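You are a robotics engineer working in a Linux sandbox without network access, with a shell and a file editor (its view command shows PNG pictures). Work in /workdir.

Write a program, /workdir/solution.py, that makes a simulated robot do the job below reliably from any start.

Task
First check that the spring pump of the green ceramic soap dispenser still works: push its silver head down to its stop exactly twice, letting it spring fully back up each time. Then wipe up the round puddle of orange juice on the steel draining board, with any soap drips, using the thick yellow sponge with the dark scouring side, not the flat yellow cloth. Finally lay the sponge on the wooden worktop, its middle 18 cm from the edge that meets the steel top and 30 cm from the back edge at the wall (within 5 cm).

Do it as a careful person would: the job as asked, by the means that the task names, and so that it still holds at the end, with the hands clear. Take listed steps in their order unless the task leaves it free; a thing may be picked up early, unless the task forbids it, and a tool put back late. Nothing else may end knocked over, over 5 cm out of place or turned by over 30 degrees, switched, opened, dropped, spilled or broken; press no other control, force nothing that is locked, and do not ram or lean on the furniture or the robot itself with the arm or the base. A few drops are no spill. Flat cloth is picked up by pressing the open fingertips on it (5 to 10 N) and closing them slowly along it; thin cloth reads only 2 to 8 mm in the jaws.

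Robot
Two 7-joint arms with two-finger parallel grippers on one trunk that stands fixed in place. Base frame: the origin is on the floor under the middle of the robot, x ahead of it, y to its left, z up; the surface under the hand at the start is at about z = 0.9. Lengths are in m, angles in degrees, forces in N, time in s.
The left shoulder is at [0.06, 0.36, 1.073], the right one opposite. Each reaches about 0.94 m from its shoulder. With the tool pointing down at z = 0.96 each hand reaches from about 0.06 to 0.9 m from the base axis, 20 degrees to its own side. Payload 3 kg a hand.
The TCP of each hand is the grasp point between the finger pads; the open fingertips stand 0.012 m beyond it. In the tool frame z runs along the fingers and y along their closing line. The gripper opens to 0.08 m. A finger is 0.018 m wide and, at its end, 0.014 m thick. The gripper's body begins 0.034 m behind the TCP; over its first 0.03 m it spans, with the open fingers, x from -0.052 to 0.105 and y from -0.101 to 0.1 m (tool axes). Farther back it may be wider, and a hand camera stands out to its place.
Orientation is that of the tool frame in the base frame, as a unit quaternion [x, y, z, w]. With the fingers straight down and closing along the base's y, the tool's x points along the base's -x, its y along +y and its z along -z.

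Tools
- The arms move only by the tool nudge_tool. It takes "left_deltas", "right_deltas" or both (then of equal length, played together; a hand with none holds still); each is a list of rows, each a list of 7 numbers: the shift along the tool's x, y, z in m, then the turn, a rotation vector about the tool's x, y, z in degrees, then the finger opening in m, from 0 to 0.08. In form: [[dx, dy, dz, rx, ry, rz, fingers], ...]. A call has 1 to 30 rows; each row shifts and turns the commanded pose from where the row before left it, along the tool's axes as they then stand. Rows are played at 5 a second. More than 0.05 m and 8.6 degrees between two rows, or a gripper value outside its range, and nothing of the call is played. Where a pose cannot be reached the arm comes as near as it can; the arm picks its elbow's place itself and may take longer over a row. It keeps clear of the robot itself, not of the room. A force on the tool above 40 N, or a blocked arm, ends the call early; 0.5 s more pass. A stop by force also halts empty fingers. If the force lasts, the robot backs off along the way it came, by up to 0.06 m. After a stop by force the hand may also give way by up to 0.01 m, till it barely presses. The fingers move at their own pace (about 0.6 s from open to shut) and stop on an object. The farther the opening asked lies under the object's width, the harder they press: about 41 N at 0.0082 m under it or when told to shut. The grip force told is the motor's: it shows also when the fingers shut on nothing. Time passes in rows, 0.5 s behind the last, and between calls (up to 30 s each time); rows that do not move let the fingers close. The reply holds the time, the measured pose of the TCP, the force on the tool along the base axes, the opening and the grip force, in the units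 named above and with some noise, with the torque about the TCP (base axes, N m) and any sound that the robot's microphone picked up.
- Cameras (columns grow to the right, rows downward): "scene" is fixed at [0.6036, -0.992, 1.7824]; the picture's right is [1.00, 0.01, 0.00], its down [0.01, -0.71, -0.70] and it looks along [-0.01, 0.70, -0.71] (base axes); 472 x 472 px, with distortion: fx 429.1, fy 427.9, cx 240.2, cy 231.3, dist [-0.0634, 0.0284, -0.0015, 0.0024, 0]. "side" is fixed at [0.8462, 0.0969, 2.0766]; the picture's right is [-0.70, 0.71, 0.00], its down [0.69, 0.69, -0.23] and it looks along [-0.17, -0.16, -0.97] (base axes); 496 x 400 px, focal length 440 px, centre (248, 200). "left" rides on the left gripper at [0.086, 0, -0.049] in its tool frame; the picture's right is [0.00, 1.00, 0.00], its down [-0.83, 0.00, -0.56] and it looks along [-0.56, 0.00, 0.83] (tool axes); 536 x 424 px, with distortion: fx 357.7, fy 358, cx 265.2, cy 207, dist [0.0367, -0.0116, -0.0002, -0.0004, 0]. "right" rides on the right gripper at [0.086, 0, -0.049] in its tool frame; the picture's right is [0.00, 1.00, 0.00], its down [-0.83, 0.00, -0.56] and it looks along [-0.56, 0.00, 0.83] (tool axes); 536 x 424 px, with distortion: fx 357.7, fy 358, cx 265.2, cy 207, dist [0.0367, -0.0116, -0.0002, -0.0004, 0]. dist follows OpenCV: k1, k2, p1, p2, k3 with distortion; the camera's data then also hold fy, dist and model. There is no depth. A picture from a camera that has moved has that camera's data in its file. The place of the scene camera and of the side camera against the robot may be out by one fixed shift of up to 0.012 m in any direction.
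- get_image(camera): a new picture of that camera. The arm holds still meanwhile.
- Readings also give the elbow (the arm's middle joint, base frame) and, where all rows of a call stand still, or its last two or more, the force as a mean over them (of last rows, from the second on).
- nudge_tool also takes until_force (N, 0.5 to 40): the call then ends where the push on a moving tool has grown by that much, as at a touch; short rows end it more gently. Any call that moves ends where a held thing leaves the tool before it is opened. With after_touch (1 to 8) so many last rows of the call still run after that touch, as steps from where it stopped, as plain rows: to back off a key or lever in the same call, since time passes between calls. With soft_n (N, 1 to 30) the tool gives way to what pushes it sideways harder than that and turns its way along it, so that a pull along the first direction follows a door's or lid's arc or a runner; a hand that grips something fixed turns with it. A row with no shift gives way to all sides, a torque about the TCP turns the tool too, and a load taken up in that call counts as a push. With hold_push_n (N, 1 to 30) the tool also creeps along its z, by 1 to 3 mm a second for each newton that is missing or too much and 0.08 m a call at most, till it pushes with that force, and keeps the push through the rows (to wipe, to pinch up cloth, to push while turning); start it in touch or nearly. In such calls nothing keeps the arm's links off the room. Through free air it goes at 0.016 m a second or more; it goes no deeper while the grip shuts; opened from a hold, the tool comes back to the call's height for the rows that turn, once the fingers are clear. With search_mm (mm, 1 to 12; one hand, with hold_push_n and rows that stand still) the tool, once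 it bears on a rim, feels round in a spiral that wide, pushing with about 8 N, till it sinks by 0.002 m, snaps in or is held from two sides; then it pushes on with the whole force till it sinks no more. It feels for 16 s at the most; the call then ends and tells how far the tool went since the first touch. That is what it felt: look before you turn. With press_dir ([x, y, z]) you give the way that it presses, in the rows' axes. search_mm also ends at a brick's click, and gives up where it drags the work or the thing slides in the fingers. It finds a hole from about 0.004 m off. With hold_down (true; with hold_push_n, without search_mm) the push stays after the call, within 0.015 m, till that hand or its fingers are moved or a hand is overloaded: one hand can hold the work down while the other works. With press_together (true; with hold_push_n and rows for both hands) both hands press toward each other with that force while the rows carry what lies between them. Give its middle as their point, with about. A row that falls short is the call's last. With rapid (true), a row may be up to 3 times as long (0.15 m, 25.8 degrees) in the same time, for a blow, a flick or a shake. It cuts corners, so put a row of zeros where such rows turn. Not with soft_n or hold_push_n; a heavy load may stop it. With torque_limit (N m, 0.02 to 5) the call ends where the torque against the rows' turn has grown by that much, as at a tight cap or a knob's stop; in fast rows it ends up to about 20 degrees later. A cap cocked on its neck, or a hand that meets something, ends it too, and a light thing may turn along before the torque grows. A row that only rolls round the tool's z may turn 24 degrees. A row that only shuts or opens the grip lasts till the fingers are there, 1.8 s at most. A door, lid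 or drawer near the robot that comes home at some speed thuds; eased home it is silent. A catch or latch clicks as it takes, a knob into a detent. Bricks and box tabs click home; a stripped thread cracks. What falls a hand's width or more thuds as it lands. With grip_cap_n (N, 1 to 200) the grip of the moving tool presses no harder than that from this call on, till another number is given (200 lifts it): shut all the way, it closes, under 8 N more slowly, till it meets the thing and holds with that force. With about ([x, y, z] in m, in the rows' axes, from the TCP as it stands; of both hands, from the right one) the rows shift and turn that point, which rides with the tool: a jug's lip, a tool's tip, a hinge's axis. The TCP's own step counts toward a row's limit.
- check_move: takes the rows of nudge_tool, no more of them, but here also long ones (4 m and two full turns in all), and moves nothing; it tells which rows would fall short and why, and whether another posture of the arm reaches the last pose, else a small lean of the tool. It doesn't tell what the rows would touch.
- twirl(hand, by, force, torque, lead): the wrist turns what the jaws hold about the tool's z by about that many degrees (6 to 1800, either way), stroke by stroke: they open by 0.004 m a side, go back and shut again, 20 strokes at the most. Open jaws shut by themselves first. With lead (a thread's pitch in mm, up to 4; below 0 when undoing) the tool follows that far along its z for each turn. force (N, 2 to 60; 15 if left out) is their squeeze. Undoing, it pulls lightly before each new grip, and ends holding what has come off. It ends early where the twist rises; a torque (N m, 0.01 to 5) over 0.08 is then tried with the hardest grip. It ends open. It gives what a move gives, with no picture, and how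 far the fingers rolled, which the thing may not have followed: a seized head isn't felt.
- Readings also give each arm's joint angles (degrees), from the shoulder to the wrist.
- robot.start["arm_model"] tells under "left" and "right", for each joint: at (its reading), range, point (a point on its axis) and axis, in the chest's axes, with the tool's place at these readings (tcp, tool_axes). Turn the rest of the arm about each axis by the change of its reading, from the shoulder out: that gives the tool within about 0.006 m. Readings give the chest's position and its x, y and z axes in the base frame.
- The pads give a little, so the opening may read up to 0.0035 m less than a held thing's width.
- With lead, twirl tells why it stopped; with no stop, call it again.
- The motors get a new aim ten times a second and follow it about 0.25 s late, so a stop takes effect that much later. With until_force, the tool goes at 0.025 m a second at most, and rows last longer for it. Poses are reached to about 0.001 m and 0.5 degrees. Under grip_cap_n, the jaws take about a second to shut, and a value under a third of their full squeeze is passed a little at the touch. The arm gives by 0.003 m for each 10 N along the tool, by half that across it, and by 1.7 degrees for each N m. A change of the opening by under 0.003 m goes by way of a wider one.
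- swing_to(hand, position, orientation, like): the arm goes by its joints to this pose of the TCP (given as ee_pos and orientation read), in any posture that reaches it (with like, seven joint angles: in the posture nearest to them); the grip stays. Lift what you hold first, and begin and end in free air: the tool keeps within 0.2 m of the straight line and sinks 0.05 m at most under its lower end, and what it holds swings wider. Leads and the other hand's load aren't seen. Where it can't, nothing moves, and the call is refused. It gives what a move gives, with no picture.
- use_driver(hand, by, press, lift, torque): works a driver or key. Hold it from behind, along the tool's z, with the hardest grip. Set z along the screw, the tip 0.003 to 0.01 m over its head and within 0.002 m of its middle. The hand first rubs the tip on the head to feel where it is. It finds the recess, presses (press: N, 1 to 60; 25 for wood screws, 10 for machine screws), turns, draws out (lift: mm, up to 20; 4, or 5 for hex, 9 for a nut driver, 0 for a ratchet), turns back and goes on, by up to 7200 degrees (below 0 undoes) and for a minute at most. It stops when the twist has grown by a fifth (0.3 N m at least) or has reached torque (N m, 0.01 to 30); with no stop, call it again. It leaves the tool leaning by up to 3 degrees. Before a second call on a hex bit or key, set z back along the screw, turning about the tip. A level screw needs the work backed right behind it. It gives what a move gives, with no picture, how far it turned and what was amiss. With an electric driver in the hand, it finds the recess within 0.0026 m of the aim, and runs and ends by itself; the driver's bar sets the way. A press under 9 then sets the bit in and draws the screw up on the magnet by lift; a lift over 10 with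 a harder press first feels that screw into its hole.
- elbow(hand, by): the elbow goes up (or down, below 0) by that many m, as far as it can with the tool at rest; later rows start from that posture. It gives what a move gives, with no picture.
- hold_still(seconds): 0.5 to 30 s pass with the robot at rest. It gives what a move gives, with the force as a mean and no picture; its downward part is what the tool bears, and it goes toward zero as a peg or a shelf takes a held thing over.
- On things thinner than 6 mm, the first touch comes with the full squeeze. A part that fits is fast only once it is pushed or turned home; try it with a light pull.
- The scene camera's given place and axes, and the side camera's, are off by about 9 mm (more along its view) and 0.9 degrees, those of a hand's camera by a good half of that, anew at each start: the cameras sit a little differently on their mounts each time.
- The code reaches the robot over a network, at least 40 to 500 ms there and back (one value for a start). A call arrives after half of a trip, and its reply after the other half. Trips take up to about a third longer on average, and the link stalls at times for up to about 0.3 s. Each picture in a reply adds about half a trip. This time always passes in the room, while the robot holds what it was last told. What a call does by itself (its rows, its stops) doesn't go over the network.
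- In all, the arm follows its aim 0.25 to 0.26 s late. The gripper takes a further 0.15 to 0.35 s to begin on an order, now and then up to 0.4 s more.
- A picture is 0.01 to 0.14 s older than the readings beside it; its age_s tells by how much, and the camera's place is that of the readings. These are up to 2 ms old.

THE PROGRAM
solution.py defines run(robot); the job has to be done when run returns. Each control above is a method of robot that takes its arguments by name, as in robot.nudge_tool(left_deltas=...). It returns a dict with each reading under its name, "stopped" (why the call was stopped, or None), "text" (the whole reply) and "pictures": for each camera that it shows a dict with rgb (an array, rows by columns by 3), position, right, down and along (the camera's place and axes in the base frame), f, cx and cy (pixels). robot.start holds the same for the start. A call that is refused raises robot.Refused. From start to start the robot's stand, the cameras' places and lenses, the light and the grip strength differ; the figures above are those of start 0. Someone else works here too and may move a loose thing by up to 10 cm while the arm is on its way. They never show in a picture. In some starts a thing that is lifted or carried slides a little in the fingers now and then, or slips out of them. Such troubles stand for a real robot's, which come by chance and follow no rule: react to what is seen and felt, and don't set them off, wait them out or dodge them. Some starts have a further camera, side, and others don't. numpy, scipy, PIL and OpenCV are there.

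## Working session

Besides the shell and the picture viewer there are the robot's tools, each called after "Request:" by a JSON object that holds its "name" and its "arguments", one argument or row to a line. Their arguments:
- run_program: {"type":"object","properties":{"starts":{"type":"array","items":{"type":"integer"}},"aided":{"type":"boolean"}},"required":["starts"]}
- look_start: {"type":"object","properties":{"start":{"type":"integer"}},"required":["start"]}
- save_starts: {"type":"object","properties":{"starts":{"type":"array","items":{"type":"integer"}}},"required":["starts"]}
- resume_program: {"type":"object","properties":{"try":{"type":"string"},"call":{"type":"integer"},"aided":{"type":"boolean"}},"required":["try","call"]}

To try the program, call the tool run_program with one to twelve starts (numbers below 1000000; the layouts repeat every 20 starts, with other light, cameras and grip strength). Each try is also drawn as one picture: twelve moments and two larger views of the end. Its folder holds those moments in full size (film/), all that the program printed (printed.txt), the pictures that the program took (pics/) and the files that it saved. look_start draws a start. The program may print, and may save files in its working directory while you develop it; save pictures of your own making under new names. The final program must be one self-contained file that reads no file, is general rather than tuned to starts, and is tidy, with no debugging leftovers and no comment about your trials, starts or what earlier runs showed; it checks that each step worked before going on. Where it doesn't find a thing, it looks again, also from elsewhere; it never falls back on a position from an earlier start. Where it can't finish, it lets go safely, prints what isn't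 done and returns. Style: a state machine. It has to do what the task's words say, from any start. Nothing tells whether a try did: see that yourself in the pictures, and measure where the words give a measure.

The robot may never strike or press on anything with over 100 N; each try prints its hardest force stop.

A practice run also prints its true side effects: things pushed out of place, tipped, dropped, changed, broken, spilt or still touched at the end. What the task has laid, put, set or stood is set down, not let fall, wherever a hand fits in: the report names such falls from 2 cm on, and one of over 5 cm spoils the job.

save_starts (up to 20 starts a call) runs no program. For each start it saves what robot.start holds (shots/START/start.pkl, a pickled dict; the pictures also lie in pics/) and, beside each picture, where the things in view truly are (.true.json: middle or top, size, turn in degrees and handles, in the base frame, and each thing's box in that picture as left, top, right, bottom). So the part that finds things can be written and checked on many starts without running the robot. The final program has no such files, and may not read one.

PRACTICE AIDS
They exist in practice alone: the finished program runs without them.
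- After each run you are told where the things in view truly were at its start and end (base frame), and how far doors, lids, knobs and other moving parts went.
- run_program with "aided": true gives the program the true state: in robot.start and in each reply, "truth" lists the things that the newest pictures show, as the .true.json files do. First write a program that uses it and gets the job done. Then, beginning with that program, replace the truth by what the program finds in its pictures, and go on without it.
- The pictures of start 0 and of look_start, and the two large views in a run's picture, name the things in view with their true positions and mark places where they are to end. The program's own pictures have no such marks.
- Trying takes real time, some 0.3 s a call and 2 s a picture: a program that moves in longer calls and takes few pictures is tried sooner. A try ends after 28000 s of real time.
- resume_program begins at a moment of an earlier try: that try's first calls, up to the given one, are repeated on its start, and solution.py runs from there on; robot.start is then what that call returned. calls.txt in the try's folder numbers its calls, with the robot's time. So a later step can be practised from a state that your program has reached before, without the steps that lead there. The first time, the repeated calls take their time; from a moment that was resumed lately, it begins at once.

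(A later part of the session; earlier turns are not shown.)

View /workdir/view/m_soap.png

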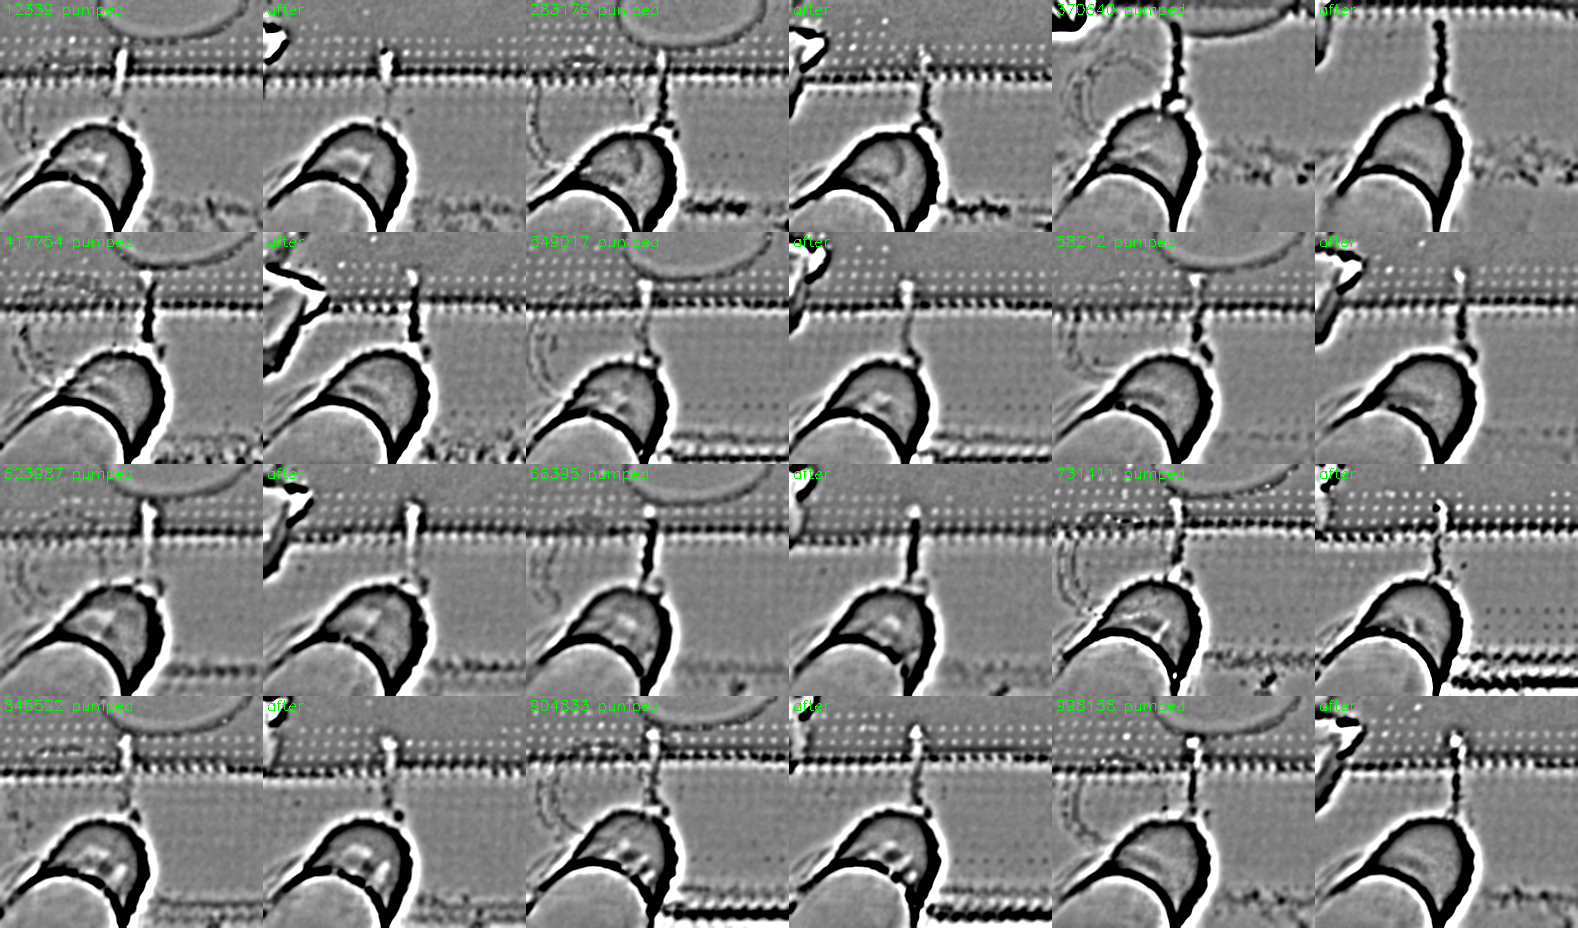

